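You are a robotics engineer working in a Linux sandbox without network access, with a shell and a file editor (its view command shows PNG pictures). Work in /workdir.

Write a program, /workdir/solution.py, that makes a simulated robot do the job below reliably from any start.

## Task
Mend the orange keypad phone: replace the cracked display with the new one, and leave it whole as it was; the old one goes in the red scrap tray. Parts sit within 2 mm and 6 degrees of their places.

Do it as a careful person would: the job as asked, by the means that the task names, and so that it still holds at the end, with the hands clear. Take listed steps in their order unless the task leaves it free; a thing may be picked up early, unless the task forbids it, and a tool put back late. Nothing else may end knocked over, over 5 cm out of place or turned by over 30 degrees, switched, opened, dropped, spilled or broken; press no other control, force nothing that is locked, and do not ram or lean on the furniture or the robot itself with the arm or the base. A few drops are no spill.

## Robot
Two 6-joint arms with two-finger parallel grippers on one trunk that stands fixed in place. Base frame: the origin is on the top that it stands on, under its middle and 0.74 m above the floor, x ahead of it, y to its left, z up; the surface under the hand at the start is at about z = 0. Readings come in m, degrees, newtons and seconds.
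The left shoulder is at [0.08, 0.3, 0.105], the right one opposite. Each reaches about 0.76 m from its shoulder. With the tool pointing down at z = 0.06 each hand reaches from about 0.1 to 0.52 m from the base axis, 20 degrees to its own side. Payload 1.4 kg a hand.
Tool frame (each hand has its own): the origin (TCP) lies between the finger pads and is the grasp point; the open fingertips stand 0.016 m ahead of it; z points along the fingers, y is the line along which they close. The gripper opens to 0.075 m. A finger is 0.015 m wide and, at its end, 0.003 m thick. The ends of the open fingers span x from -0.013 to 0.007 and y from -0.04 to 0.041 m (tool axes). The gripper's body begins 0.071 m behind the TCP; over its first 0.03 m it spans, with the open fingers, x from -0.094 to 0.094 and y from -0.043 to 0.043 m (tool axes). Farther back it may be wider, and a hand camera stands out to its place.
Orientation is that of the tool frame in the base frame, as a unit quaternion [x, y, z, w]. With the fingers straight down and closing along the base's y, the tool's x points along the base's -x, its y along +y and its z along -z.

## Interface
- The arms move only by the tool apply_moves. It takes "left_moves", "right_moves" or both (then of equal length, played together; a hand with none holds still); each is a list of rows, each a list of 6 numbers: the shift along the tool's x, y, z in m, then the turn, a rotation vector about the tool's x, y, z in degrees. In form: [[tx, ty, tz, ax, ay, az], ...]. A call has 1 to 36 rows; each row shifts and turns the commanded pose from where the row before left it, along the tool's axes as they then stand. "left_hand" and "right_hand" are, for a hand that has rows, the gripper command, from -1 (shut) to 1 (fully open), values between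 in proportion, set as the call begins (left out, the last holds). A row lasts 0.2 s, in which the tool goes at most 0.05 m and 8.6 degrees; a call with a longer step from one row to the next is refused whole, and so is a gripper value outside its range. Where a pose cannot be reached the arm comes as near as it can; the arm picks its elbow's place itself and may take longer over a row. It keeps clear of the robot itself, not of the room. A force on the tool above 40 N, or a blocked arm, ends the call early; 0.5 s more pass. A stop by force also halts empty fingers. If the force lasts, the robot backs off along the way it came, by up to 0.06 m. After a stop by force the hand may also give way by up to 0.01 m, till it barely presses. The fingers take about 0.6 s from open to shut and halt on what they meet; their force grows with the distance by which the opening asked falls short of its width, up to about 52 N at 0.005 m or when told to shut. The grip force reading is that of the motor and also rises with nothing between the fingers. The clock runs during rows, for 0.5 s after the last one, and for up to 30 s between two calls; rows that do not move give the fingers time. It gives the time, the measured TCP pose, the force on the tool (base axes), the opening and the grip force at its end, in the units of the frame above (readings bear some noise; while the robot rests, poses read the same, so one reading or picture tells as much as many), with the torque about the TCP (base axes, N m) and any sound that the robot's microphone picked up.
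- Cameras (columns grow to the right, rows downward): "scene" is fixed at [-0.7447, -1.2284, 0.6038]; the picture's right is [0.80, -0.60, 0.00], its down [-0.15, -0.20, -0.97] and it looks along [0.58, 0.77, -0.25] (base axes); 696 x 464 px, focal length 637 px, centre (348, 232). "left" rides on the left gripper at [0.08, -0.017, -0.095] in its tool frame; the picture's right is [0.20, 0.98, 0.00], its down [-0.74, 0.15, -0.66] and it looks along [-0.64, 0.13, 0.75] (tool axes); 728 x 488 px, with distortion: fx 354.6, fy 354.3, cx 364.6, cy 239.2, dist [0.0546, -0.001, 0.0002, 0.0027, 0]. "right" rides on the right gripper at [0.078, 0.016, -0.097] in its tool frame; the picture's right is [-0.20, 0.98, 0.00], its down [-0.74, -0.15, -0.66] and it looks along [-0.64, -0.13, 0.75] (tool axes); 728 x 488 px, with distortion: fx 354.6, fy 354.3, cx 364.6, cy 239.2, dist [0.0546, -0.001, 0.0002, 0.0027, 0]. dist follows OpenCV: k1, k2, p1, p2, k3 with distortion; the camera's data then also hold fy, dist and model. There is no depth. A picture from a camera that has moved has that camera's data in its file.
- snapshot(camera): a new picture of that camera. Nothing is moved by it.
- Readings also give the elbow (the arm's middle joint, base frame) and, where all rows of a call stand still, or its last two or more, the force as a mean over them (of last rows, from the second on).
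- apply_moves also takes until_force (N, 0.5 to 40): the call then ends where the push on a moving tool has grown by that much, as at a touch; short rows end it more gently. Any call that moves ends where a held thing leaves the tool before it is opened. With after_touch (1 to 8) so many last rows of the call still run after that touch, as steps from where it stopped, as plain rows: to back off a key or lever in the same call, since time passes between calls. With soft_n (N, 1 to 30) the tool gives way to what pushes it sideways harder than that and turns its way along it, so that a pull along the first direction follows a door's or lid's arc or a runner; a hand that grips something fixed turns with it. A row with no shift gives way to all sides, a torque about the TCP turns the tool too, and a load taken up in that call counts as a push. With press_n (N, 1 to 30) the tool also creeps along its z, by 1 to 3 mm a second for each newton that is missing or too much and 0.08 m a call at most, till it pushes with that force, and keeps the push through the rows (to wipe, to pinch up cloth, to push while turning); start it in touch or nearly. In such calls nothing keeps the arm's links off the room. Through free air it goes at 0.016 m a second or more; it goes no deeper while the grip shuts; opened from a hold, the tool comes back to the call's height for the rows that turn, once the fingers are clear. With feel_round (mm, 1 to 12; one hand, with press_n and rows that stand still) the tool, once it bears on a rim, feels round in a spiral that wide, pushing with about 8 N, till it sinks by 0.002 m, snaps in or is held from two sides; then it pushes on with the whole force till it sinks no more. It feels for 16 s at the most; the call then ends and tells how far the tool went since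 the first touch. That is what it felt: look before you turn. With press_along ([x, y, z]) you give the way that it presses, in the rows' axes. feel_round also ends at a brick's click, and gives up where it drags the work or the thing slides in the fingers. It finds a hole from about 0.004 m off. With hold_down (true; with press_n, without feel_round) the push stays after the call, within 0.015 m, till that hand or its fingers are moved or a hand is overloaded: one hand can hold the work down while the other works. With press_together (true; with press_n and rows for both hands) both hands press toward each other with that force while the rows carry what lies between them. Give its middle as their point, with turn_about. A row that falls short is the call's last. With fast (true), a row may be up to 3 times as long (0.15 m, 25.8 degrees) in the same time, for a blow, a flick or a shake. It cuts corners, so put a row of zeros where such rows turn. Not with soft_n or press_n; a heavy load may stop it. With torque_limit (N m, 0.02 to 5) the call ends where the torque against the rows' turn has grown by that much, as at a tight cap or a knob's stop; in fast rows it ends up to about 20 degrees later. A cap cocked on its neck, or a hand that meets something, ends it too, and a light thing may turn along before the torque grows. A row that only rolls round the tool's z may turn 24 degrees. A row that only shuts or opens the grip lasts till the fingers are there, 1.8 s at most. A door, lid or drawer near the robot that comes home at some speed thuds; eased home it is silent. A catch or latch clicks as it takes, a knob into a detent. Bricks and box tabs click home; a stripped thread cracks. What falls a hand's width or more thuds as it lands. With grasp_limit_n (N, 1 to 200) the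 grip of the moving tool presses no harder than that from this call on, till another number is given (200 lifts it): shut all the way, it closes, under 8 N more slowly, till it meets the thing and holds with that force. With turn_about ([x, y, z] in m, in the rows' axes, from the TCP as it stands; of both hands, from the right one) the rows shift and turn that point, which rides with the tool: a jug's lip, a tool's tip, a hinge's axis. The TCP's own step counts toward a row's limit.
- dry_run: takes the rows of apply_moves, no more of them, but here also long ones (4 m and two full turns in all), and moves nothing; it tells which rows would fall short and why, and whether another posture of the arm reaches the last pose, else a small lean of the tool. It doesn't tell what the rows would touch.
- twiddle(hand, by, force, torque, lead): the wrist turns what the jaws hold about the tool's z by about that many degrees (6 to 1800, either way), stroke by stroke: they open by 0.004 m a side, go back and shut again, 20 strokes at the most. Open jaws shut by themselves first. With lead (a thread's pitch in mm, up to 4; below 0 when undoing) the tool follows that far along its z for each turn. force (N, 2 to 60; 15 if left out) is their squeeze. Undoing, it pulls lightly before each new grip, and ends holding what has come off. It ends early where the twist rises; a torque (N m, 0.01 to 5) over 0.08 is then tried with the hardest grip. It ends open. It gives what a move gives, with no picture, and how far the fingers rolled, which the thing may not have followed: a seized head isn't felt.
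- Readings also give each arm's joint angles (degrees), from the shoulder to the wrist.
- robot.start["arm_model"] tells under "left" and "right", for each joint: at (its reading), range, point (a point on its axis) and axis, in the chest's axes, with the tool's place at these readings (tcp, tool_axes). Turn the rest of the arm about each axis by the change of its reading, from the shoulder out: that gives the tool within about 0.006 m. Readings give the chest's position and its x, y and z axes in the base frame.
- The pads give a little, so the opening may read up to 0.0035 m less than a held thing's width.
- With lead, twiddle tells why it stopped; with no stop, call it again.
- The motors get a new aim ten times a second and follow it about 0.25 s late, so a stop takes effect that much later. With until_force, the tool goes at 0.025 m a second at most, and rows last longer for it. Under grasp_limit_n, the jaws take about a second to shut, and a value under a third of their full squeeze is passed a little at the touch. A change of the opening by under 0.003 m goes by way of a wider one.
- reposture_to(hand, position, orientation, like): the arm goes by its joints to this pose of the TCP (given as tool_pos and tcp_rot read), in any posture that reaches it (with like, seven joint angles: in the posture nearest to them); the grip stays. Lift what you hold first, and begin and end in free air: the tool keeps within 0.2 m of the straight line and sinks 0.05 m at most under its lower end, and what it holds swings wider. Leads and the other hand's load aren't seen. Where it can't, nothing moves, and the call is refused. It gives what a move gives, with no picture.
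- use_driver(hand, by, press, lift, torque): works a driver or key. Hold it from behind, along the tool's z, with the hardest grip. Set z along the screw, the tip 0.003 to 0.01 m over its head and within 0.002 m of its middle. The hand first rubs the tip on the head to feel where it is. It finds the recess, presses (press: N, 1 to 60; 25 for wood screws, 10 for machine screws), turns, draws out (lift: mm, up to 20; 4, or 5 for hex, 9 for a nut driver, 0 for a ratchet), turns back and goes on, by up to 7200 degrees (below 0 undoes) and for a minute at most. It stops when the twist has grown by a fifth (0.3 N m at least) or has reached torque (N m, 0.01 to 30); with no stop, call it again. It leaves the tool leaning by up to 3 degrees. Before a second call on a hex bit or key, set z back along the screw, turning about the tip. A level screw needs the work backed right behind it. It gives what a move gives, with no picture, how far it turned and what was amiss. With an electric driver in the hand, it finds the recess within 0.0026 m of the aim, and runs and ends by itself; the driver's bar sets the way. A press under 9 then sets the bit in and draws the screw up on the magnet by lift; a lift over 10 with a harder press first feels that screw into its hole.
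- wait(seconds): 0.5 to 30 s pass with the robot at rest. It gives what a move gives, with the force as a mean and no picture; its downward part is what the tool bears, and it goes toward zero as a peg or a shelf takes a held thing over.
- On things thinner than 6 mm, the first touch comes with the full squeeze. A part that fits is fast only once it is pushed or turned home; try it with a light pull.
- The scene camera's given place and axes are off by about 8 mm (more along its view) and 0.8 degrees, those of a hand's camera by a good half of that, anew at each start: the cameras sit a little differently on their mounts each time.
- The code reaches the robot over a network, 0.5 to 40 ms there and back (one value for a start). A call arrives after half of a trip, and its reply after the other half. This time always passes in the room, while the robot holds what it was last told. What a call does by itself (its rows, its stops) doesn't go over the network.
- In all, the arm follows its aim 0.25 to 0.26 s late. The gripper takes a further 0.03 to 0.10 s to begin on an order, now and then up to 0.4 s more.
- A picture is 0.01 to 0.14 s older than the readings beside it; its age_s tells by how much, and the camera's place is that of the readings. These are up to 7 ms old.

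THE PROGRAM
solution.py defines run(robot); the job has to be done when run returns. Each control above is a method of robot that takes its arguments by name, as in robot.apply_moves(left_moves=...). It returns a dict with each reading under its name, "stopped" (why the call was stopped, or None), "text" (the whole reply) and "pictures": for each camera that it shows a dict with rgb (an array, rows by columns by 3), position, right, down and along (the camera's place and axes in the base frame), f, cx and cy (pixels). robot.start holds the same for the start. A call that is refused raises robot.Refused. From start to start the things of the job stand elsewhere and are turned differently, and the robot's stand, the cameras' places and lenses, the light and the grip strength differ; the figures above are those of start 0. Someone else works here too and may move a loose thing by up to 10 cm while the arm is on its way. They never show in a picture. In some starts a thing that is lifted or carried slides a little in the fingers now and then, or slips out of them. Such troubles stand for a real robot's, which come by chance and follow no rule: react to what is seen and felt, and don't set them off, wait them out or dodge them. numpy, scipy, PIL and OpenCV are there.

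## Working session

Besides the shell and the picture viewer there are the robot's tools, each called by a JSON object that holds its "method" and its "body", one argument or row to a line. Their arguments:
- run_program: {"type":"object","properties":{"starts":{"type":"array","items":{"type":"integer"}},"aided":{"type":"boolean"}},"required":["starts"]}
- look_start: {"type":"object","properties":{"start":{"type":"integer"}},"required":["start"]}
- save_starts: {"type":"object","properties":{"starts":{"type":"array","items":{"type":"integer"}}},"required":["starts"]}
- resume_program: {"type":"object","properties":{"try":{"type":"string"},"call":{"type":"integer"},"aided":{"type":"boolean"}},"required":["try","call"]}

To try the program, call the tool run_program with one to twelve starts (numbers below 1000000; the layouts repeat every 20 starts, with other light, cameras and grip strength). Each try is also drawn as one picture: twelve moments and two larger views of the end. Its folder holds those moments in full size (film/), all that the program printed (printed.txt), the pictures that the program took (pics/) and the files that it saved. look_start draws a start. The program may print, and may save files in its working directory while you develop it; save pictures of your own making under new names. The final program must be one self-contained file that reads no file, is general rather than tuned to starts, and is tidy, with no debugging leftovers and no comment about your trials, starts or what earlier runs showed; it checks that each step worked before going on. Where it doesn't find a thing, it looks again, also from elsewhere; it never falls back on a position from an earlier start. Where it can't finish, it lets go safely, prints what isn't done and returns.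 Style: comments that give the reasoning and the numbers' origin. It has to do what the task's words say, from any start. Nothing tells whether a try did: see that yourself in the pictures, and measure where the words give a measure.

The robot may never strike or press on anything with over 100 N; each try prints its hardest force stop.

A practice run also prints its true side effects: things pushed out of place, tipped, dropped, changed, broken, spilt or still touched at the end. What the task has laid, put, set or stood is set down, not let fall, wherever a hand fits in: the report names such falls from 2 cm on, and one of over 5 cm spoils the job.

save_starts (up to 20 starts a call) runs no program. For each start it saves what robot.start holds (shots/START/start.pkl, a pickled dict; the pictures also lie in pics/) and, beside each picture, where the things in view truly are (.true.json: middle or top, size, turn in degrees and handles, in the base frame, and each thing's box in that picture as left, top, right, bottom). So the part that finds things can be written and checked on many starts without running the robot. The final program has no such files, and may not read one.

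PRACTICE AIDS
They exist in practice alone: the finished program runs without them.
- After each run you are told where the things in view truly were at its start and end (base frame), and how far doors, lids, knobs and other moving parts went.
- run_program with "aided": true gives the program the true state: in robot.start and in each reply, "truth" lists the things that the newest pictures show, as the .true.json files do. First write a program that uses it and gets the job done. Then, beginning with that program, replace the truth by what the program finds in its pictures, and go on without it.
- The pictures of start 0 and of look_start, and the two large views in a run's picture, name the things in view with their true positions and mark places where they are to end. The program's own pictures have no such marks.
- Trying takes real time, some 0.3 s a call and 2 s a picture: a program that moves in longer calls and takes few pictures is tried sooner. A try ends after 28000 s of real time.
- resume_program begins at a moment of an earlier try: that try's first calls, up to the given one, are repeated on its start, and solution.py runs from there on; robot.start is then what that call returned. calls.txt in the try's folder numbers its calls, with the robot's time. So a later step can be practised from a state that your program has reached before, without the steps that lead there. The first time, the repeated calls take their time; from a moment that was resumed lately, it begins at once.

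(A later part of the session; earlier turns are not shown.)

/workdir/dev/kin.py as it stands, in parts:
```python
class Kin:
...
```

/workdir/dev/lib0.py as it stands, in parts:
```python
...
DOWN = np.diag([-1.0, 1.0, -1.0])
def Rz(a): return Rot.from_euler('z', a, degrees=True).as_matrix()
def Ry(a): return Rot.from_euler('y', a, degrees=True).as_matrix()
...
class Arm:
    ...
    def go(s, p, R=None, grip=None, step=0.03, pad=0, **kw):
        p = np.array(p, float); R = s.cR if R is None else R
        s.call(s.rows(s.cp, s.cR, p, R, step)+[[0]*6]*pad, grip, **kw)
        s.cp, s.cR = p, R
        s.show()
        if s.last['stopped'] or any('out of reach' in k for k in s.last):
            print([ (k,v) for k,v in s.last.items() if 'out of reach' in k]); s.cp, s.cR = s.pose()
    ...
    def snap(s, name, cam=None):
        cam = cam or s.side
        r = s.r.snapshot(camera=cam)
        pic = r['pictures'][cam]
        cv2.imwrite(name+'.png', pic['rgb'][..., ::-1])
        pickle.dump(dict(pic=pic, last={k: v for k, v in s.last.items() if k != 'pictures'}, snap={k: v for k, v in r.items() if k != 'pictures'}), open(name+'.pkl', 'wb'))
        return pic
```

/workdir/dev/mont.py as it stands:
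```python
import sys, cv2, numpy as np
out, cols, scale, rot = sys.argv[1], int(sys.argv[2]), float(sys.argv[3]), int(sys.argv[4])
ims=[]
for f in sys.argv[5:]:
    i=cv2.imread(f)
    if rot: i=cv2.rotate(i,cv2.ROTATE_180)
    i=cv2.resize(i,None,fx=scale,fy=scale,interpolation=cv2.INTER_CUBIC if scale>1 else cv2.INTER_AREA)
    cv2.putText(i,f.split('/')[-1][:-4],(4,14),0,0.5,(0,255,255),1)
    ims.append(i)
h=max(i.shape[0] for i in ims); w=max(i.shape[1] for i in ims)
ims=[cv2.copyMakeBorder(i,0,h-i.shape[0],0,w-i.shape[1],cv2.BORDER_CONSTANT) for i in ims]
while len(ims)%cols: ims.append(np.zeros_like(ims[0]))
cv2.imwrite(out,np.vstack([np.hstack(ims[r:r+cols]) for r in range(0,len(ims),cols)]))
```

{"method": "run_program", "body": {
  "starts": [2]
}}

```text
start 2: the program ran to its end; ended at 66 s after 53 calls; force stops 0; side effects: none; picture: runs/004_start2/film.png
truly, at the start (base frame, m): new display middle [0.165, 0.096, 0.016], turned -107.0 degrees; white key mat middle [0.234, 0.188, 0.038], turned -90.0 degrees; green keypad phone body middle [0.258, 0.188, 0.031], turned -90.0 degrees; orange front cover middle [0.258, 0.188, 0.036], turned -90.0 degrees; cracked display middle [0.282, 0.188, 0.036], turned -90.0 degrees; scrap tray top [0.328, 0.038, 0.004], turned -90.0 degrees; phone rebuild leaflet middle [0.527, -0.352, 0.133], turned -90.0 degrees; keypad phone leaflet middle [0.538, 0.23, 0.133], turned -90.0 degrees; stripped grey chassis middle [0.273, -0.352, 0.027], turned -90.0 degrees; beige parts board middle [0.258, 0.348, 0.007], turned -90.0 degrees; teal logic board middle [0.313, -0.141, 0.016], turned -90.0 degrees; white parts board middle [0.273, -0.187, 0.007], turned -90.0 degrees; square camera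 module middle [0.259, -0.179, 0.018], turned -90.0 degrees; blue earphone socket middle [0.259, -0.131, 0.017], turned -90.0 degrees; green port board middle [0.213, -0.145, 0.016], turned -90.0 degrees; grey parts board middle [0.273, -0.517, 0.009], turned -90.0 degrees
truly, at the end (base frame, m): new display middle [0.165, 0.096, 0.016], turned -107.0 degrees; white key mat middle [0.234, 0.188, 0.038], turned -90.0 degrees; green keypad phone body middle [0.258, 0.188, 0.031], turned -90.0 degrees; steel display retainer middle [0.279, 0.188, 0.037], turned -90.0 degrees; orange front cover middle [0.258, 0.188, 0.036], turned -90.0 degrees; cracked display middle [0.282, 0.188, 0.036], turned -90.0 degrees; scrap tray top [0.328, 0.038, 0.004], turned -90.0 degrees; phone rebuild leaflet middle [0.527, -0.352, 0.133], turned -90.0 degrees; stripped grey chassis middle [0.273, -0.352, 0.027], turned -90.0 degrees; black spares board middle [0.165, 0.096, 0.007], turned -107.0 degrees; red scrap tray middle [0.328, 0.038, 0.01], turned -90.0 degrees; beige parts board middle [0.258, 0.348, 0.007], turned -90.0 degrees; teal logic board middle [0.313, -0.141, 0.016], turned -90.0 degrees; white parts board middle [0.273, -0.187, 0.007], turned -90.0 degrees; square camera module middle [0.259, -0.179, 0.018], turned -90.0 degrees; blue earphone socket middle [0.259, -0.131, 0.017], turned -90.0 degrees
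.23 0.23 0.  ] F [-4.2, 1.6, -3.0] op 0.0749 0.0 None
 t 45.0 cmd [0.3319 0.036  0.0881] err [1.0723 1.1181 0.8355] rerr [0.   0.23 0.23] F [-1.6, 1.7, -0.8] op 0.0749 0.2 None
 t 47.5 cmd [0.28 0.19 0.09] err [-0.1 -0.5 -0.4] rerr [0.23 0.23 0.23] F [2.7, -1.6, -0.2] op 0.0749 0.1 None
 t 48.2 cmd [0.2805 0.19   0.09  ] err [ 0.   0.2 -0.1] rerr [0.34 0.23 0.23] F [-0.6, -0.6, -0.1] op 0.0749 0.1 None
 t 48.9 cmd [0.281 0.19  0.09 ] err [-0.1 -0.1 -0.4] rerr [0.23 0.23 0.23] F [-0.3, -0.6, 0.2] op 0.0749 0.0 None
 t 49.7 cmd [0.2815 0.19   0.09  ] err [-0.6 -0.1 -0.4] rerr [0.23 0.23 0.23] F [-0.1, 0.1, 0.3] op 0.0749 0.0 None
 t 50.4 cmd [0.281 0.19  0.09 ] err [-0.2 -0.1 -0.4] rerr [0.23 0.23 0.23] F [-0.6, -0.4, 0.2] op 0.0749 0.1 None
 t 51.2 cmd [0.2805 0.19   0.09  ] err [ 0.3 -0.1 -0.4] rerr [0.23 0.23 0.23] F [0.5, 0.2, 0.5] op 0.0749 0.0 None
 t 51.9 cmd [0.2795 0.19   0.09  ] err [ 1.1  0.1 -0.6] rerr [0.23 0.23 0.23] F [1.2, -1.4, 0.0] op 0.0749 0.1 None
 t 52.7 cmd [0.2795 0.191  0.09  ] err [ 0.7 -0.5 -1.1] rerr [0.34 0.23 0.34] F [2.3, -2.4, 1.7] op 0.0749 0.1 None
 t 53.4 cmd [0.2795 0.1905 0.09  ] err [ 0.1  0.1 -1.3] rerr [0.34 0.46 0.23] F [0.8, -1.2, 0.3] op 0.0749 0.0 None
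 t 54.1 cmd [0.2795 0.1895 0.09  ] err [-0.1  0.6 -1.3] rerr [0.34 0.46 0.23] F [0.9, 0.3, 0.7] op 0.0749 0.1 None
 t 54.9 cmd [0.2795 0.1895 0.089 ] err [-0.1  0.4 -1.5] rerr [0.34 0.46 0.23] F [0.9, 0.0, 0.3] op 0.0749 0.1 None
 t 55.6 cmd [0.2795 0.1895 0.088 ] err [-0.2  0.4 -0.5] rerr [0.34 0.46 0.23] F [0.3, -0.1, 0.6] op 0.0749 0.1 None
 t 56.4 cmd [0.2795 0.1895 0.089 ] err [-0.6  0.2 -1.3] rerr [0.34 0.46 0.11] F [-0.2, -0.7, -0.6] op 0.0749 0.0 None
 t 57.1 cmd [0.2795 0.1895 0.09  ] err [-0.5  0.  -2.3] rerr [0.34 0.46 0.11] F [-0.2, 0.6, 0.4] op 0.0749 0.0 None
 t 58.5 cmd [0.2795 0.1895 0.09  ] err [-0.3  0.3 -2.3] rerr [0.34 0.46 0.11] F [-0.3, -0.3, 0.1] op 0.0749 0.0 None
 t 59.8 cmd [0.2795 0.1895 0.09  ] err [-0.3  0.3 -2.3] rerr [0.34 0.46 0.11] F [2.0, -0.6, 0.3] op 0.0749 0.1 None
 t 61.2 cmd [0.2795 0.1895 0.09  ] err [-0.3  0.2 -2.3] rerr [0.34 0.46 0.11] F [0.2, 0.1, -0.2] op 0.0749 0.1 None
wait t 62.7 cmd [0.2795 0.1895 0.09  ] err [-0.3  0.2 -2.2] rerr [0.34 0.46 0.11] F [0.5, 0.3, 0.6] op 0.0749 0.0 None
wait t 64.2 cmd [0.2795 0.1895 0.09  ] err [-0.3  0.2 -2.2] rerr [0.34 0.46 0.11] F [0.7, -0.9, 0.2] op 0.0749 0.1 None
wait t 65.8 cmd [0.2795 0.1895 0.09  ] err [-0.3  0.2 -2.2] rerr [0.34 0.46 0.11] F [0.8, 0.4, 0.4] op 0.0749 0.0 None
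```

```bash
cd /workdir; R=runs/004_start2; grep skip $R/printed.txt; ls $R/*.png | xargs -n1 basename | tr '\n' ' '; python3 dev/mont.py v/m.jpg 3 0.85 1 $R/p[0-9]*.png $R/b?.png $R/d?.png
```

```text
p5b skip [0.2518 0.1412 0.0923] [ 52.1899  13.3757 101.6712  94.359  118.4432 139.7969]
d2 skip [0.1919 0.1198 0.0572] [ 26.7927   1.5295 127.2402  61.646   67.1457  64.6802]
b1.png b2.png b3.png d1.png d3.png film.png p1.png p2.png p3.png p4.png p5.png p6.png p7.png p8.png t1.png 
```

View /workdir/v/m.jpg

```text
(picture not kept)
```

```bash
cd /workdir; cat > dev/vt.py <<'EOF'
# offline tools
import numpy as np, cv2, pickle, glob, json
from scipy.spatial.transform import Rotation as Rot
from scipy.optimize import least_squares
np.set_printoptions(precision=3, suppress=True, linewidth=170)
def T(R=None, p=(0,0,0)):
    M=np.eye(4); M[:3,:3]=np.eye(3) if R is None else R; M[:3,3]=p; return M
def inv(M): return np.linalg.inv(M)
def tw(v): return T(Rot.from_rotvec(v[3:6],degrees=True).as_matrix(), v[:3])
def vec(M): return np.r_[M[:3,3], Rot.from_matrix(M[:3,:3]).as_rotvec(degrees=True)]
def ap(M,P): return np.asarray(P,float)@M[:3,:3].T+M[:3,3]
def campose(pic):
    return T(Rot.from_matrix(np.array([pic['right'],pic['down'],pic['along']]).T).as_matrix(), np.array(pic['position'])*1000)
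def proj(pic,P):
    x,y=P[...,0]/P[...,2],P[...,1]/P[...,2]
    k1,k2,p1,p2,k3=pic.get('dist',[0]*5); r=x*x+y*y; g=1+r*(k1+r*(k2+r*k3))
    return np.stack([pic['f']*(x*g+2*p1*x*y+p2*(r+2*x*x))+pic['cx'], pic.get('fy',pic['f'])*(y*g+p1*(r+2*y*y)+2*p2*x*y)+pic['cy']],-1)
def rays(pic,uv):
    K=np.array([[pic['f'],0,pic['cx']],[0,pic.get('fy',pic['f']),pic['cy']],[0,0,1]])
    n=cv2.undistortPoints(np.asarray(uv,float).reshape(-1,1,2),K,np.array(pic.get('dist',[0]*5),float)).reshape(-1,2)
    return np.c_[n,np.ones(len(n))]
def ortho(pic,CO,z,xr,yr,res=0.1,grid=10):
    xs=np.arange(xr[0],xr[1],res); ys=np.arange(yr[1],yr[0],-res)
    X,Y=np.meshgrid(xs,ys); uv=proj(pic,ap(CO,np.stack([X,Y,np.full_like(X,z)],-1))).astype(np.float32)
    o=cv2.remap(np.ascontiguousarray(pic['rgb'][...,::-1]),uv[...,0],uv[...,1],cv2.INTER_CUBIC)
    if grid:
        for x in np.arange(np.ceil(xr[0]/grid)*grid,xr[1],grid):
            c=int(round((x-xr[0])/res)); cv2.putText(o,'%d'%x,(c+1,12),0,0.4,(0,255,255),1)
            for y in np.arange(np.ceil(yr[0]/grid)*grid,yr[1],grid):
                r=int(round((yr[1]-y)/res)); cv2.drawMarker(o,(c,r),(255,0,255),cv2.MARKER_CROSS,7)
                if x==np.ceil(xr[0]/grid)*grid: cv2.putText(o,'%d'%y,(1,r-2),0,0.4,(0,255,255),1)
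    return o
def load(f): return pickle.load(open(f,'rb'))
EOF
cat > /tmp/t.py <<'EOF'
exec(open('dev/vt.py').read())
R='runs/004_start2/'
o=[]
for n in ['p4','p7']:
    pic=load(R+n+'.pkl')['pic']; CO=inv(campose(pic))@T(p=(258,188,0))
    o.append(np.hstack([ortho(pic,CO,41,(-75,75),(-40,40),0.2),ortho(pic,CO,6,(-100,100),(-53.3,53.3),0.2667)[:400]]))
cv2.imwrite('v/m.jpg',np.vstack(o))
EOF
python3 /tmp/t.py
```

```text
(no output)
```

View /workdir/v/m.jpg

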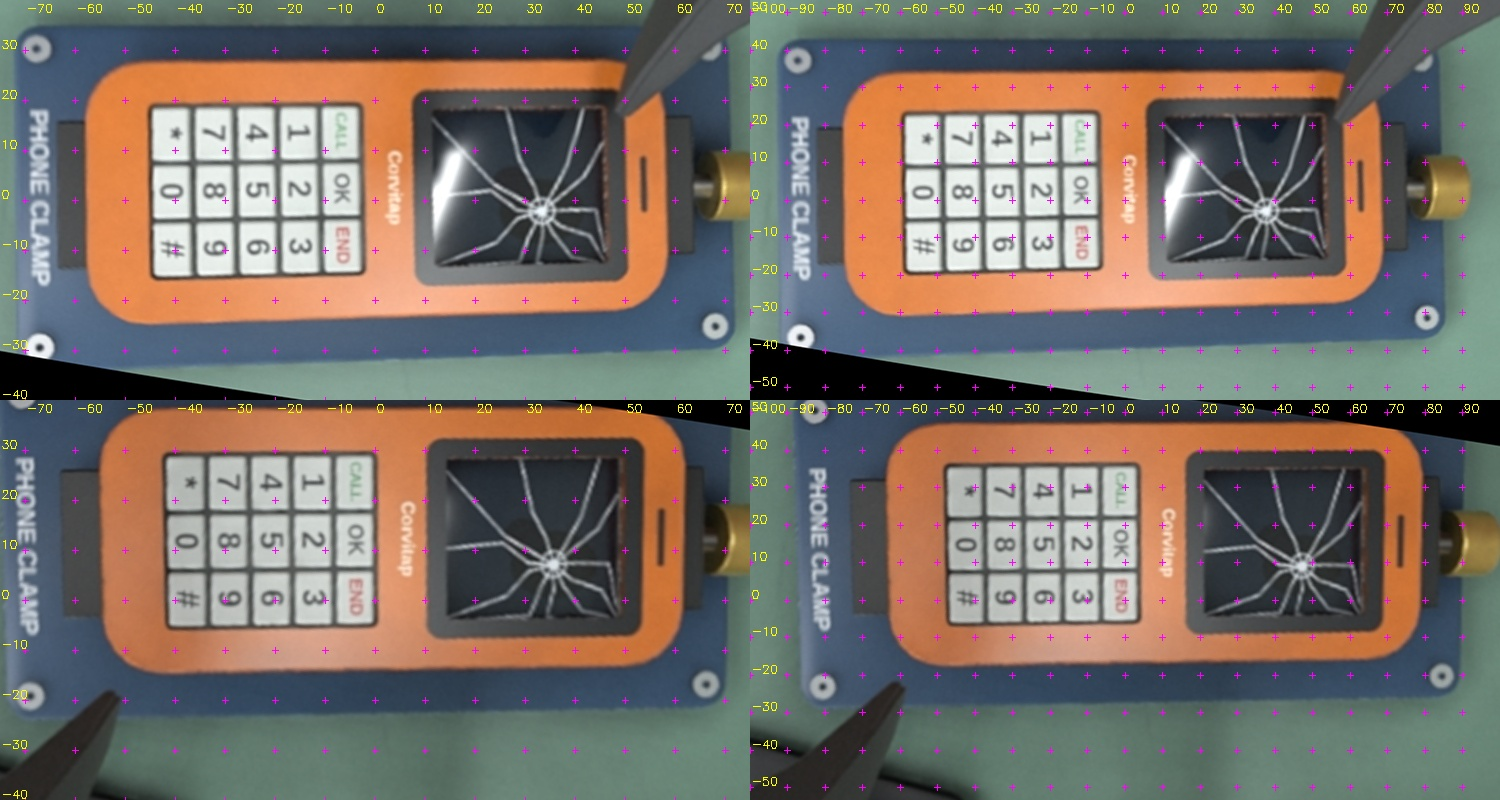

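```bash
cd /workdir; cat > /tmp/t.py <<'EOF'
exec(open('dev/vt.py').read())
def crop(pic,x0,x1,y0,y1,s,g=20):
    im=(255*(pic['rgb'][y0:y1,x0:x1,::-1]/255.)**0.6).astype(np.uint8)
    o=cv2.resize(im,None,fx=s,fy=s,interpolation=cv2.INTER_CUBIC)
    for x in range(-(-x0//g)*g,x1,g):
        cv2.putText(o,str(x),(int((x-x0+.5)*s),12),0,0.4,(0,255,255),1)
        for y in range(-(-y0//g)*g,y1,g):
            cv2.drawMarker(o,(int((x-x0+.5)*s),int((y-y0+.5)*s)),(255,0,255),0,5)
            if x<x0+g: cv2.putText(o,str(y),(0,int((y-y0+.5)*s)),0,0.4,(0,255,255),1)
    return o
a=load('runs/004_start2/b2.pkl')['pic']; b=load('runs/003_start2/a_ph4.pkl')['pic']
cv2.imwrite('v/m.jpg',np.hstack([crop(a,170,320,170,330,4),crop(a,420,570,170,330,4),crop(b,300,430,170,330,4)]))
EOF
python3 /tmp/t.py; sed -n '/^def crop/,/return o/p' /tmp/t.py >> dev/vt.py
```

```text
(no output)
```

View /workdir/v/m.jpg

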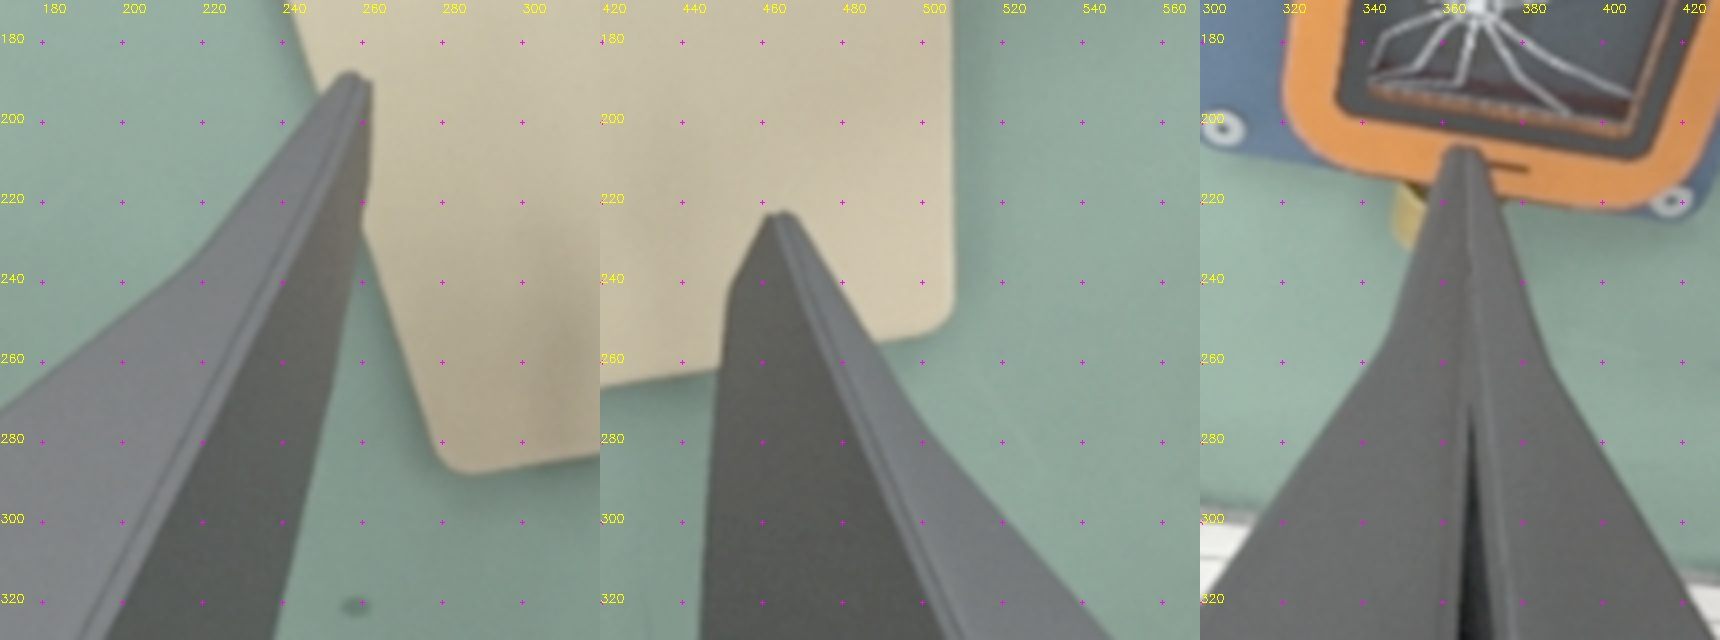

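```bash
cd /workdir; cat > dev/e1.py <<'EOF'
def run(robot):
    A = Arm(robot); K = Kin(robot.start)
    A.show = lambda *a: None
    T = {t['name']: t for t in robot.start['truth']}
    ph = np.array(T['orange front cover']['centre']); nd = np.array(T['new display']['centre'])
    A.go([0.32, 0.26, 0.135], DOWN)
    A.go([0.26, 0.25, 0.15], DOWN); A.snap('s1')
    A.go([ph[0]-0.01, ph[1], 0.115], DOWN); A.snap('p1')
    A.go([ph[0]+0.005, ph[1], 0.075], DOWN); A.snap('p2')
    A.go([ph[0], ph[1]+0.15, 0.09], DOWN); A.snap('b1')
    A.go([0.25, 0.62, 0.09], Rz(75)@Ry(15)@DOWN); A.snap('f75')
    for w in (60, 45, 30, 0):
        A.go(A.cp, grip=w/37.5-1, pad=3); A.snap('f%d' % w)
    A.go([0.26, 0.3, 0.11], DOWN, grip=1)
    A.go([nd[0], nd[1], 0.08], Rz(T['new display']['yaw']+90)@DOWN); A.snap('d1')
EOF
cat dev/lib0.py dev/kin.py dev/e1.py > solution.py
```

```text
(no output)
```

{"method": "run_program", "body": {
  "starts": [0,1,5,8,11,18],
  "aided": true
}}

```text
start 0: the program ran to its end; ended at 19 s after 22 calls; force stops 0; side effects: none; picture: runs/005_start0/film.png
truly, at the start (base frame, m): new display middle [0.157, 0.071, 0.016], turned -86.0 degrees; white key mat middle [0.184, 0.188, 0.038], turned -90.0 degrees; green keypad phone body middle [0.208, 0.188, 0.031], turned -90.0 degrees; orange front cover middle [0.208, 0.188, 0.036], turned -90.0 degrees; scrap tray top [0.278, 0.038, 0.004], turned -90.0 degrees; silver shield cover middle [0.279, -0.221, 0.013], turned -90.0 degrees; stripped grey chassis middle [0.223, -0.352, 0.027], turned -90.0 degrees; phone rebuild leaflet middle [0.477, -0.352, 0.133], turned -90.0 degrees; white parts board middle [0.223, -0.187, 0.007], turned -90.0 degrees; keypad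 phone leaflet middle [0.511, 0.15, 0.133], turned -85.0 degrees; teal logic board middle [0.263, -0.141, 0.016], turned -90.0 degrees; beige parts board middle [0.208, 0.348, 0.007], turned -90.0 degrees; grey parts board middle [0.223, -0.517, 0.009], turned -90.0 degrees; slim black battery middle [0.147, -0.517, 0.017], turned 0.0 degrees; red scrap tray middle [0.278, 0.038, 0.01], turned -90.0 degrees; black spares board middle [0.157, 0.071, 0.007], turned -86.0 degrees
truly, at the end (base frame, m): new display middle [0.157, 0.071, 0.016], turned -86.0 degrees; white key mat middle [0.184, 0.188, 0.038], turned -90.0 degrees; green keypad phone body middle [0.208, 0.188, 0.031], turned -90.0 degrees; orange front cover middle [0.208, 0.188, 0.036], turned -90.0 degrees; scrap tray top [0.278, 0.038, 0.004], turned -90.0 degrees; black spares board middle [0.157, 0.071, 0.007], turned -86.0 degrees; silver shield cover middle [0.279, -0.221, 0.013], turned -90.0 degrees; red scrap tray middle [0.278, 0.038, 0.01], turned -90.0 degrees; stripped grey chassis middle [0.223, -0.352, 0.027], turned -90.0 degrees; phone rebuild leaflet middle [0.477, -0.352, 0.133], turned -90.0 degrees; white parts board middle [0.223, -0.187, 0.007], turned -90.0 degrees; teal logic board middle [0.263, -0.141, 0.016], turned -90.0 degrees; grey parts board middle [0.223, -0.517, 0.009], turned -90.0 degrees; beige parts board middle [0.208, 0.348, 0.007], turned -90.0 degrees; slim black battery middle [0.147, -0.517, 0.017], turned 0.0 degrees; keypad phone leaflet middle [0.511, 0.15, 0.133], turned -85.0 degrees
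[]

start 1: the program ran to its end; ended at 19 s after 22 calls; force stops 0; side effects: none; picture: runs/005_start1/film.png
truly, at the start (base frame, m): new display middle [0.199, 0.208, 0.016], turned -104.0 degrees; white key mat middle [0.284, 0.338, 0.038], turned -90.0 degrees; green keypad phone body middle [0.308, 0.338, 0.031], turned -90.0 degrees; steel display retainer middle [0.329, 0.338, 0.037], turned -90.0 degrees; orange front cover middle [0.308, 0.338, 0.036], turned -90.0 degrees; cracked display middle [0.332, 0.338, 0.036], turned -90.0 degrees; scrap tray top [0.361, 0.193, 0.004], turned 78.0 degrees; stripped grey chassis middle [0.323, -0.202, 0.027], turned -90.0 degrees; red scrap tray middle [0.361, 0.193, 0.01], turned 78.0 degrees; grey parts board middle [0.323, -0.367, 0.009], turned -90.0 degrees; keypad phone leaflet middle [0.576, 0.354, 0.133], turned -96.0 degrees; phone rebuild leaflet middle [0.577, -0.202, 0.133], turned -90.0 degrees; black spares board middle [0.199, 0.208, 0.007], turned -104.0 degrees; beige parts board middle [0.308, 0.498, 0.007], turned -90.0 degrees; silver shield cover middle [0.379, -0.071, 0.013], turned -90.0 degrees; round gold buzzer motor middle [0.309, -0.077, 0.016], turned -90.0 degrees
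truly, at the end (base frame, m): new display middle [0.199, 0.208, 0.016], turned -104.0 degrees; white key mat middle [0.284, 0.338, 0.038], turned -90.0 degrees; green keypad phone body middle [0.308, 0.338, 0.031], turned -90.0 degrees; steel display retainer middle [0.329, 0.338, 0.037], turned -90.0 degrees; orange front cover middle [0.308, 0.338, 0.036], turned -90.0 degrees; cracked display middle [0.332, 0.338, 0.036], turned -90.0 degrees; scrap tray top [0.361, 0.193, 0.004], turned 78.0 degrees; black spares board middle [0.199, 0.208, 0.007], turned -104.0 degrees; stripped grey chassis middle [0.323, -0.202, 0.027], turned -90.0 degrees; grey parts board middle [0.323, -0.367, 0.009], turned -90.0 degrees; red scrap tray middle [0.361, 0.193, 0.01], turned 78.0 degrees; phone rebuild leaflet middle [0.577, -0.202, 0.133], turned -90.0 degrees; green port board middle [0.263, 0.005, 0.016], turned -90.0 degrees; blue earphone socket middle [0.309, 0.019, 0.017], turned -90.0 degrees; silver shield cover middle [0.379, -0.071, 0.013], turned -90.0 degrees; round gold buzzer motor middle [0.309, -0.077, 0.016], turned -90.0 degrees
[('left hand out of reach, approached as far as the arm can', 'row 8 (row 8: joint 4 at its end (1 is at the shoulder); short by 0.005 m and 2.0 degrees)')]

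start 5: the program ran to its end; ended at 17 s after 22 calls; force stops 0; side effects: none; picture: runs/005_start5/film.png
truly, at the start (base frame, m): new display middle [0.128, 0.148, 0.016], turned -103.0 degrees; white key mat middle [0.184, 0.238, 0.038], turned -90.0 degrees; orange front cover middle [0.208, 0.238, 0.036], turned -90.0 degrees; cracked display middle [0.232, 0.238, 0.036], turned -90.0 degrees; scrap tray top [0.278, 0.088, 0.004], turned -90.0 degrees; stripped grey chassis middle [0.223, -0.302, 0.027], turned -90.0 degrees; keypad phone leaflet middle [0.451, 0.35, 0.133], turned -89.0 degrees; phone rebuild leaflet middle [0.477, -0.302, 0.133], turned -90.0 degrees; silver shield cover middle [0.279, -0.171, 0.013], turned -90.0 degrees; round gold buzzer motor middle [0.209, -0.177, 0.016], turned -90.0 degrees; beige parts board middle [0.208, 0.398, 0.007], turned -90.0 degrees; white parts board middle [0.223, -0.137, 0.007], turned -90.0 degrees; square camera module middle [0.209, -0.129, 0.018], turned -90.0 degrees; black ringer speaker middle [0.163, -0.159, 0.016], turned -90.0 degrees; grey parts board middle [0.223, -0.467, 0.009], turned -90.0 degrees; teal logic board middle [0.263, -0.091, 0.016], turned -90.0 degrees
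truly, at the end (base frame, m): new display middle [0.128, 0.148, 0.016], turned -103.0 degrees; white key mat middle [0.184, 0.238, 0.038], turned -90.0 degrees; orange front cover middle [0.208, 0.238, 0.036], turned -90.0 degrees; cracked display middle [0.232, 0.238, 0.036], turned -90.0 degrees; scrap tray top [0.278, 0.088, 0.004], turned -90.0 degrees; stripped grey chassis middle [0.223, -0.302, 0.027], turned -90.0 degrees; beige parts board middle [0.208, 0.398, 0.007], turned -90.0 degrees; phone rebuild leaflet middle [0.477, -0.302, 0.133], turned -90.0 degrees; silver shield cover middle [0.279, -0.171, 0.013], turned -90.0 degrees; round gold buzzer motor middle [0.209, -0.177, 0.016], turned -90.0 degrees; white parts board middle [0.223, -0.137, 0.007], turned -90.0 degrees; square camera module middle [0.209, -0.129, 0.018], turned -90.0 degrees; black ringer speaker middle [0.163, -0.159, 0.016], turned -90.0 degrees; grey parts board middle [0.223, -0.467, 0.009], turned -90.0 degrees; teal logic board middle [0.263, -0.091, 0.016], turned -90.0 degrees; blue earphone socket middle [0.209, -0.081, 0.017], turned -90.0 degrees
[('left hand out of reach, approached as far as the arm can', 'row 10 (row 10: joint 4 at its end (1 is at the shoulder); short by 0.019 m and 6.0 degrees)')]
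[('left hand out of reach, approached as far as the arm can', 'row 1 (row 1: joint 4 at its end (1 is at the shoulder); short by 0.026 m and 7.0 degrees)')]
[('left hand out of reach, approached as far as the arm can', 'row 1 (row 1: joint 4 at its end (1 is at the shoulder); short by 0.029 m and 5.0 degrees)')]

start 8: the program ran to its end; ended at 20 s after 22 calls; force stops 0; side effects: none; picture: runs/005_start8/film.png
truly, at the start (base frame, m): new display middle [0.146, 0.183, 0.016], turned -115.0 degrees; white key mat middle [0.234, 0.288, 0.038], turned -90.0 degrees; orange front cover middle [0.258, 0.288, 0.036], turned -90.0 degrees; cracked display middle [0.282, 0.288, 0.036], turned -90.0 degrees; scrap tray top [0.322, 0.167, 0.004], turned 161.0 degrees; phone rebuild leaflet middle [0.527, -0.252, 0.133], turned -90.0 degrees; stripped grey chassis middle [0.273, -0.252, 0.027], turned -90.0 degrees; keypad phone leaflet middle [0.549, 0.193, 0.133], turned -86.0 degrees; red scrap tray middle [0.322, 0.167, 0.01], turned 161.0 degrees; grey parts board middle [0.273, -0.417, 0.009], turned -90.0 degrees; silver shield cover middle [0.329, -0.121, 0.013], turned -90.0 degrees; beige parts board middle [0.258, 0.448, 0.007], turned -90.0 degrees; round gold buzzer motor middle [0.259, -0.127, 0.016], turned -90.0 degrees; slim black battery middle [0.197, -0.417, 0.017], turned 0.0 degrees; white parts board middle [0.273, -0.087, 0.007], turned -90.0 degrees; square camera module middle [0.259, -0.079, 0.018], turned -90.0 degrees
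truly, at the end (base frame, m): new display middle [0.146, 0.183, 0.016], turned -115.0 degrees; white key mat middle [0.234, 0.288, 0.038], turned -90.0 degrees; green keypad phone body middle [0.258, 0.288, 0.031], turned -90.0 degrees; steel display retainer middle [0.279, 0.288, 0.037], turned -90.0 degrees; orange front cover middle [0.258, 0.288, 0.036], turned -90.0 degrees; cracked display middle [0.282, 0.288, 0.036], turned -90.0 degrees; scrap tray top [0.322, 0.167, 0.004], turned 161.0 degrees; black spares board middle [0.146, 0.183, 0.007], turned -115.0 degrees; phone rebuild leaflet middle [0.527, -0.252, 0.133], turned -90.0 degrees; stripped grey chassis middle [0.273, -0.252, 0.027], turned -90.0 degrees; red scrap tray middle [0.322, 0.167, 0.01], turned 161.0 degrees; grey parts board middle [0.273, -0.417, 0.009], turned -90.0 degrees; silver shield cover middle [0.329, -0.121, 0.013], turned -90.0 degrees; round gold buzzer motor middle [0.259, -0.127, 0.016], turned -90.0 degrees; green port board middle [0.213, -0.045, 0.016], turned -90.0 degrees; blue earphone socket middle [0.259, -0.031, 0.017], turned -90.0 degrees
[('left hand out of reach, approached as far as the arm can', 'row 9 (row 9: joint 4 at its end (1 is at the shoulder); short by 0.008 m and 3.0 degrees)')]

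start 11: the program ran to its end; ended at 19 s after 22 calls; force stops 0; side effects: none; picture: runs/005_start11/film.png
truly, at the start (base frame, m): new display middle [0.207, -0.012, 0.016], turned -80.0 degrees; white key mat middle [0.234, 0.188, 0.038], turned -90.0 degrees; green keypad phone body middle [0.258, 0.188, 0.031], turned -90.0 degrees; orange front cover middle [0.258, 0.188, 0.036], turned -90.0 degrees; cracked display middle [0.282, 0.188, 0.036], turned -90.0 degrees; scrap tray top [0.328, 0.038, 0.004], turned -90.0 degrees; phone rebuild leaflet middle [0.527, -0.352, 0.133], turned -90.0 degrees; stripped grey chassis middle [0.273, -0.352, 0.027], turned -90.0 degrees; beige parts board middle [0.258, 0.348, 0.007], turned -90.0 degrees; teal logic board middle [0.313, -0.141, 0.016], turned -90.0 degrees; white parts board middle [0.273, -0.187, 0.007], turned -90.0 degrees; keypad phone leaflet middle [0.521, 0.091, 0.133], turned -94.0 degrees; blue earphone socket middle [0.259, -0.131, 0.017], turned -90.0 degrees; green port board middle [0.213, -0.145, 0.016], turned -90.0 degrees; grey parts board middle [0.273, -0.517, 0.009], turned -90.0 degrees; red scrap tray middle [0.328, 0.038, 0.01], turned -90.0 degrees
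truly, at the end (base frame, m): new display middle [0.207, -0.012, 0.016], turned -80.0 degrees; white key mat middle [0.234, 0.188, 0.038], turned -90.0 degrees; green keypad phone body middle [0.258, 0.188, 0.031], turned -90.0 degrees; steel display retainer middle [0.279, 0.188, 0.037], turned -90.0 degrees; orange front cover middle [0.258, 0.188, 0.036], turned -90.0 degrees; cracked display middle [0.282, 0.188, 0.036], turned -90.0 degrees; scrap tray top [0.328, 0.038, 0.004], turned -90.0 degrees; black spares board middle [0.207, -0.012, 0.007], turned -80.0 degrees; red scrap tray middle [0.328, 0.038, 0.01], turned -90.0 degrees; phone rebuild leaflet middle [0.527, -0.352, 0.133], turned -90.0 degrees; blue earphone socket middle [0.259, -0.131, 0.017], turned -90.0 degrees; green port board middle [0.213, -0.145, 0.016], turned -90.0 degrees; stripped grey chassis middle [0.273, -0.352, 0.027], turned -90.0 degrees; teal logic board middle [0.313, -0.141, 0.016], turned -90.0 degrees; white parts board middle [0.273, -0.187, 0.007], turned -90.0 degrees; grey parts board middle [0.273, -0.517, 0.009], turned -90.0 degrees
[]

start 18: the program ran to its end; ended at 19 s after 22 calls; force stops 0; side effects: none; picture: runs/005_start18/film.png
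truly, at the start (base frame, m): new display middle [0.188, 0.247, 0.016], turned -98.0 degrees; white key mat middle [0.284, 0.338, 0.038], turned -90.0 degrees; green keypad phone body middle [0.308, 0.338, 0.031], turned -90.0 degrees; steel display retainer middle [0.329, 0.338, 0.037], turned -90.0 degrees; orange front cover middle [0.308, 0.338, 0.036], turned -90.0 degrees; cracked display middle [0.332, 0.338, 0.036], turned -90.0 degrees; scrap tray top [0.363, 0.241, 0.004], turned -179.0 degrees; red scrap tray middle [0.363, 0.241, 0.01], turned -179.0 degrees; keypad phone leaflet middle [0.552, 0.306, 0.133], turned -94.0 degrees; stripped grey chassis middle [0.323, -0.202, 0.027], turned -90.0 degrees; grey parts board middle [0.323, -0.367, 0.009], turned -90.0 degrees; slim black battery middle [0.247, -0.367, 0.017], turned 0.0 degrees; phone rebuild leaflet middle [0.577, -0.202, 0.133], turned -90.0 degrees; black spares board middle [0.188, 0.247, 0.007], turned -98.0 degrees; beige parts board middle [0.308, 0.498, 0.007], turned -90.0 degrees; silver shield cover middle [0.379, -0.071, 0.013], turned -90.0 degrees
truly, at the end (base frame, m): new display middle [0.188, 0.247, 0.016], turned -98.0 degrees; white key mat middle [0.284, 0.338, 0.038], turned -90.0 degrees; green keypad phone body middle [0.308, 0.338, 0.031], turned -90.0 degrees; orange front cover middle [0.308, 0.338, 0.036], turned -90.0 degrees; cracked display middle [0.332, 0.338, 0.036], turned -90.0 degrees; scrap tray top [0.363, 0.241, 0.004], turned -179.0 degrees; black spares board middle [0.188, 0.247, 0.007], turned -98.0 degrees; stripped grey chassis middle [0.323, -0.202, 0.027], turned -90.0 degrees; grey parts board middle [0.323, -0.367, 0.009], turned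 -90.0 degrees; red scrap tray middle [0.363, 0.241, 0.01], turned -179.0 degrees; slim black battery middle [0.247, -0.367, 0.017], turned 0.0 degrees; phone rebuild leaflet middle [0.577, -0.202, 0.133], turned -90.0 degrees; silver shield cover middle [0.379, -0.071, 0.013], turned -90.0 degrees; round gold buzzer motor middle [0.309, -0.077, 0.016], turned -90.0 degrees; green port board middle [0.263, 0.005, 0.016], turned -90.0 degrees; blue earphone socket middle [0.309, 0.019, 0.017], turned -90.0 degrees
[('left hand out of reach, approached as far as the arm can', 'row 8 (row 8: joint 4 at its end (1 is at the shoulder); short by 0.005 m and 3.0 degrees)')]
```

```bash
cd /workdir; python3 dev/mont.py v/m.jpg 4 0.55 1 $(for s in 0 1 8 11 18 5; do echo runs/005_start$s/s1.png; done) runs/005_start{0,11}/f75.png runs/005_start{0,1,8,18}/p2.png
```

```text
(no output)
```

View /workdir/v/m.jpg

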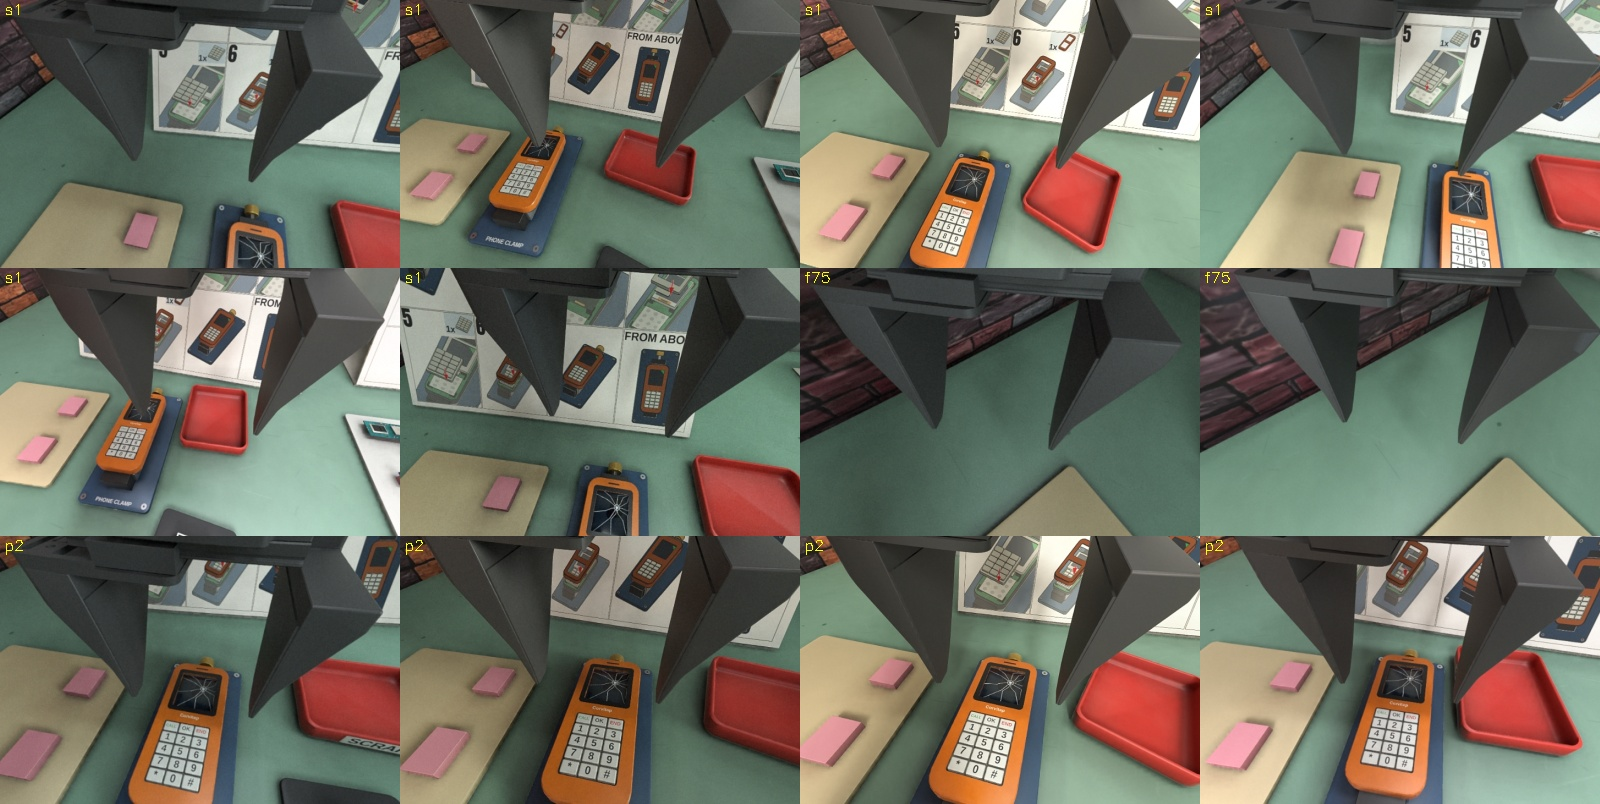

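```bash
cd /workdir
cat > /tmp/t.py <<'EOF'
exec(open('dev/vt.py').read())
from scipy.special import erf
for f in ['runs/005_start%d/s1.pkl'%s for s in (0,1,5,8,11,18)]+['runs/004_start2/p1.pkl']:
    pic=load(f)['pic']; g=pic['rgb'][...,1].astype(float)/255
    out=[]
    for gam in (1,1.5,2.2):
        rs=[];sg=[]
        for v in range(335,385,2):
            row=g[v]**gam; d=np.diff(g[v]); i=400+np.argmin(d[400:480])
            if d[i]>-0.12: continue
            x=np.arange(-5,7); y=row[i+x]; 
            r=least_squares(lambda p:p[0]+p[1]*erf((x-p[2])/p[3]/2**.5)-y,[y.mean(),-np.ptp(y)/2,.5,1])
            rs.append(np.std(r.fun)/abs(r.x[1])); sg.append(r.x[3])
        out.append((round(np.median(rs),3),round(np.median(sg),2)))
    print(f,pic['f'],pic['cx'],pic['cy'],pic['dist'][:2],[(float(a),float(b)) for a,b in out],(255*g[v,i-4:i+7]).round())
EOF
python3 /tmp/t.py
```

```text
runs/005_start0/s1.pkl 354.6 364.6 239.2 [ 0.055 -0.001] [(0.033, 0.64), (0.034, 0.63), (0.038, 0.6)] [178. 180. 183. 186. 171. 106.  63.  57.  61.  59.  59.]
runs/005_start1/s1.pkl 354.6 364.6 239.2 [ 0.055 -0.001] [(0.118, 0.12), (0.104, 0.15), (0.091, 0.13)] [171. 170. 171. 172. 152.  90.  73. 106. 102. 101. 101.]
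runs/005_start5/s1.pkl 354.6 364.6 239.2 [ 0.055 -0.001] [(0.032, 0.37), (0.035, 0.35), (0.041, 0.3)] [165. 162. 164. 165. 157.  58.  36.  41.  40.  43.  40.]
runs/005_start8/s1.pkl 354.6 364.6 239.2 [ 0.055 -0.001] [(0.041, 0.1), (0.048, 0.11), (0.062, 0.1)] [216. 216. 215. 220. 190.  61.  60.  64.  65.  64.  64.]
runs/005_start11/s1.pkl 354.6 364.6 239.2 [ 0.055 -0.001] [(0.027, 0.61), (0.026, 0.6), (0.027, 0.57)] [118. 117. 118. 117.  93.  66.  61.  59.  60.  60.  59.]
runs/005_start18/s1.pkl 354.6 364.6 239.2 [ 0.055 -0.001] [(0.098, 0.48), (0.083, 0.47), (0.069, 0.47)] [ 84. 100. 129. 174. 157.  72.  46.  52.  51.  51.  51.]
runs/004_start2/p1.pkl 354.6 364.6 239.2 [ 0.055 -0.001] [(0.072, 0.75), (0.061, 0.76), (0.049, 0.76)] [ 74. 110. 149. 150. 105.  56.  41.  48.  83. 115. 125.]
```

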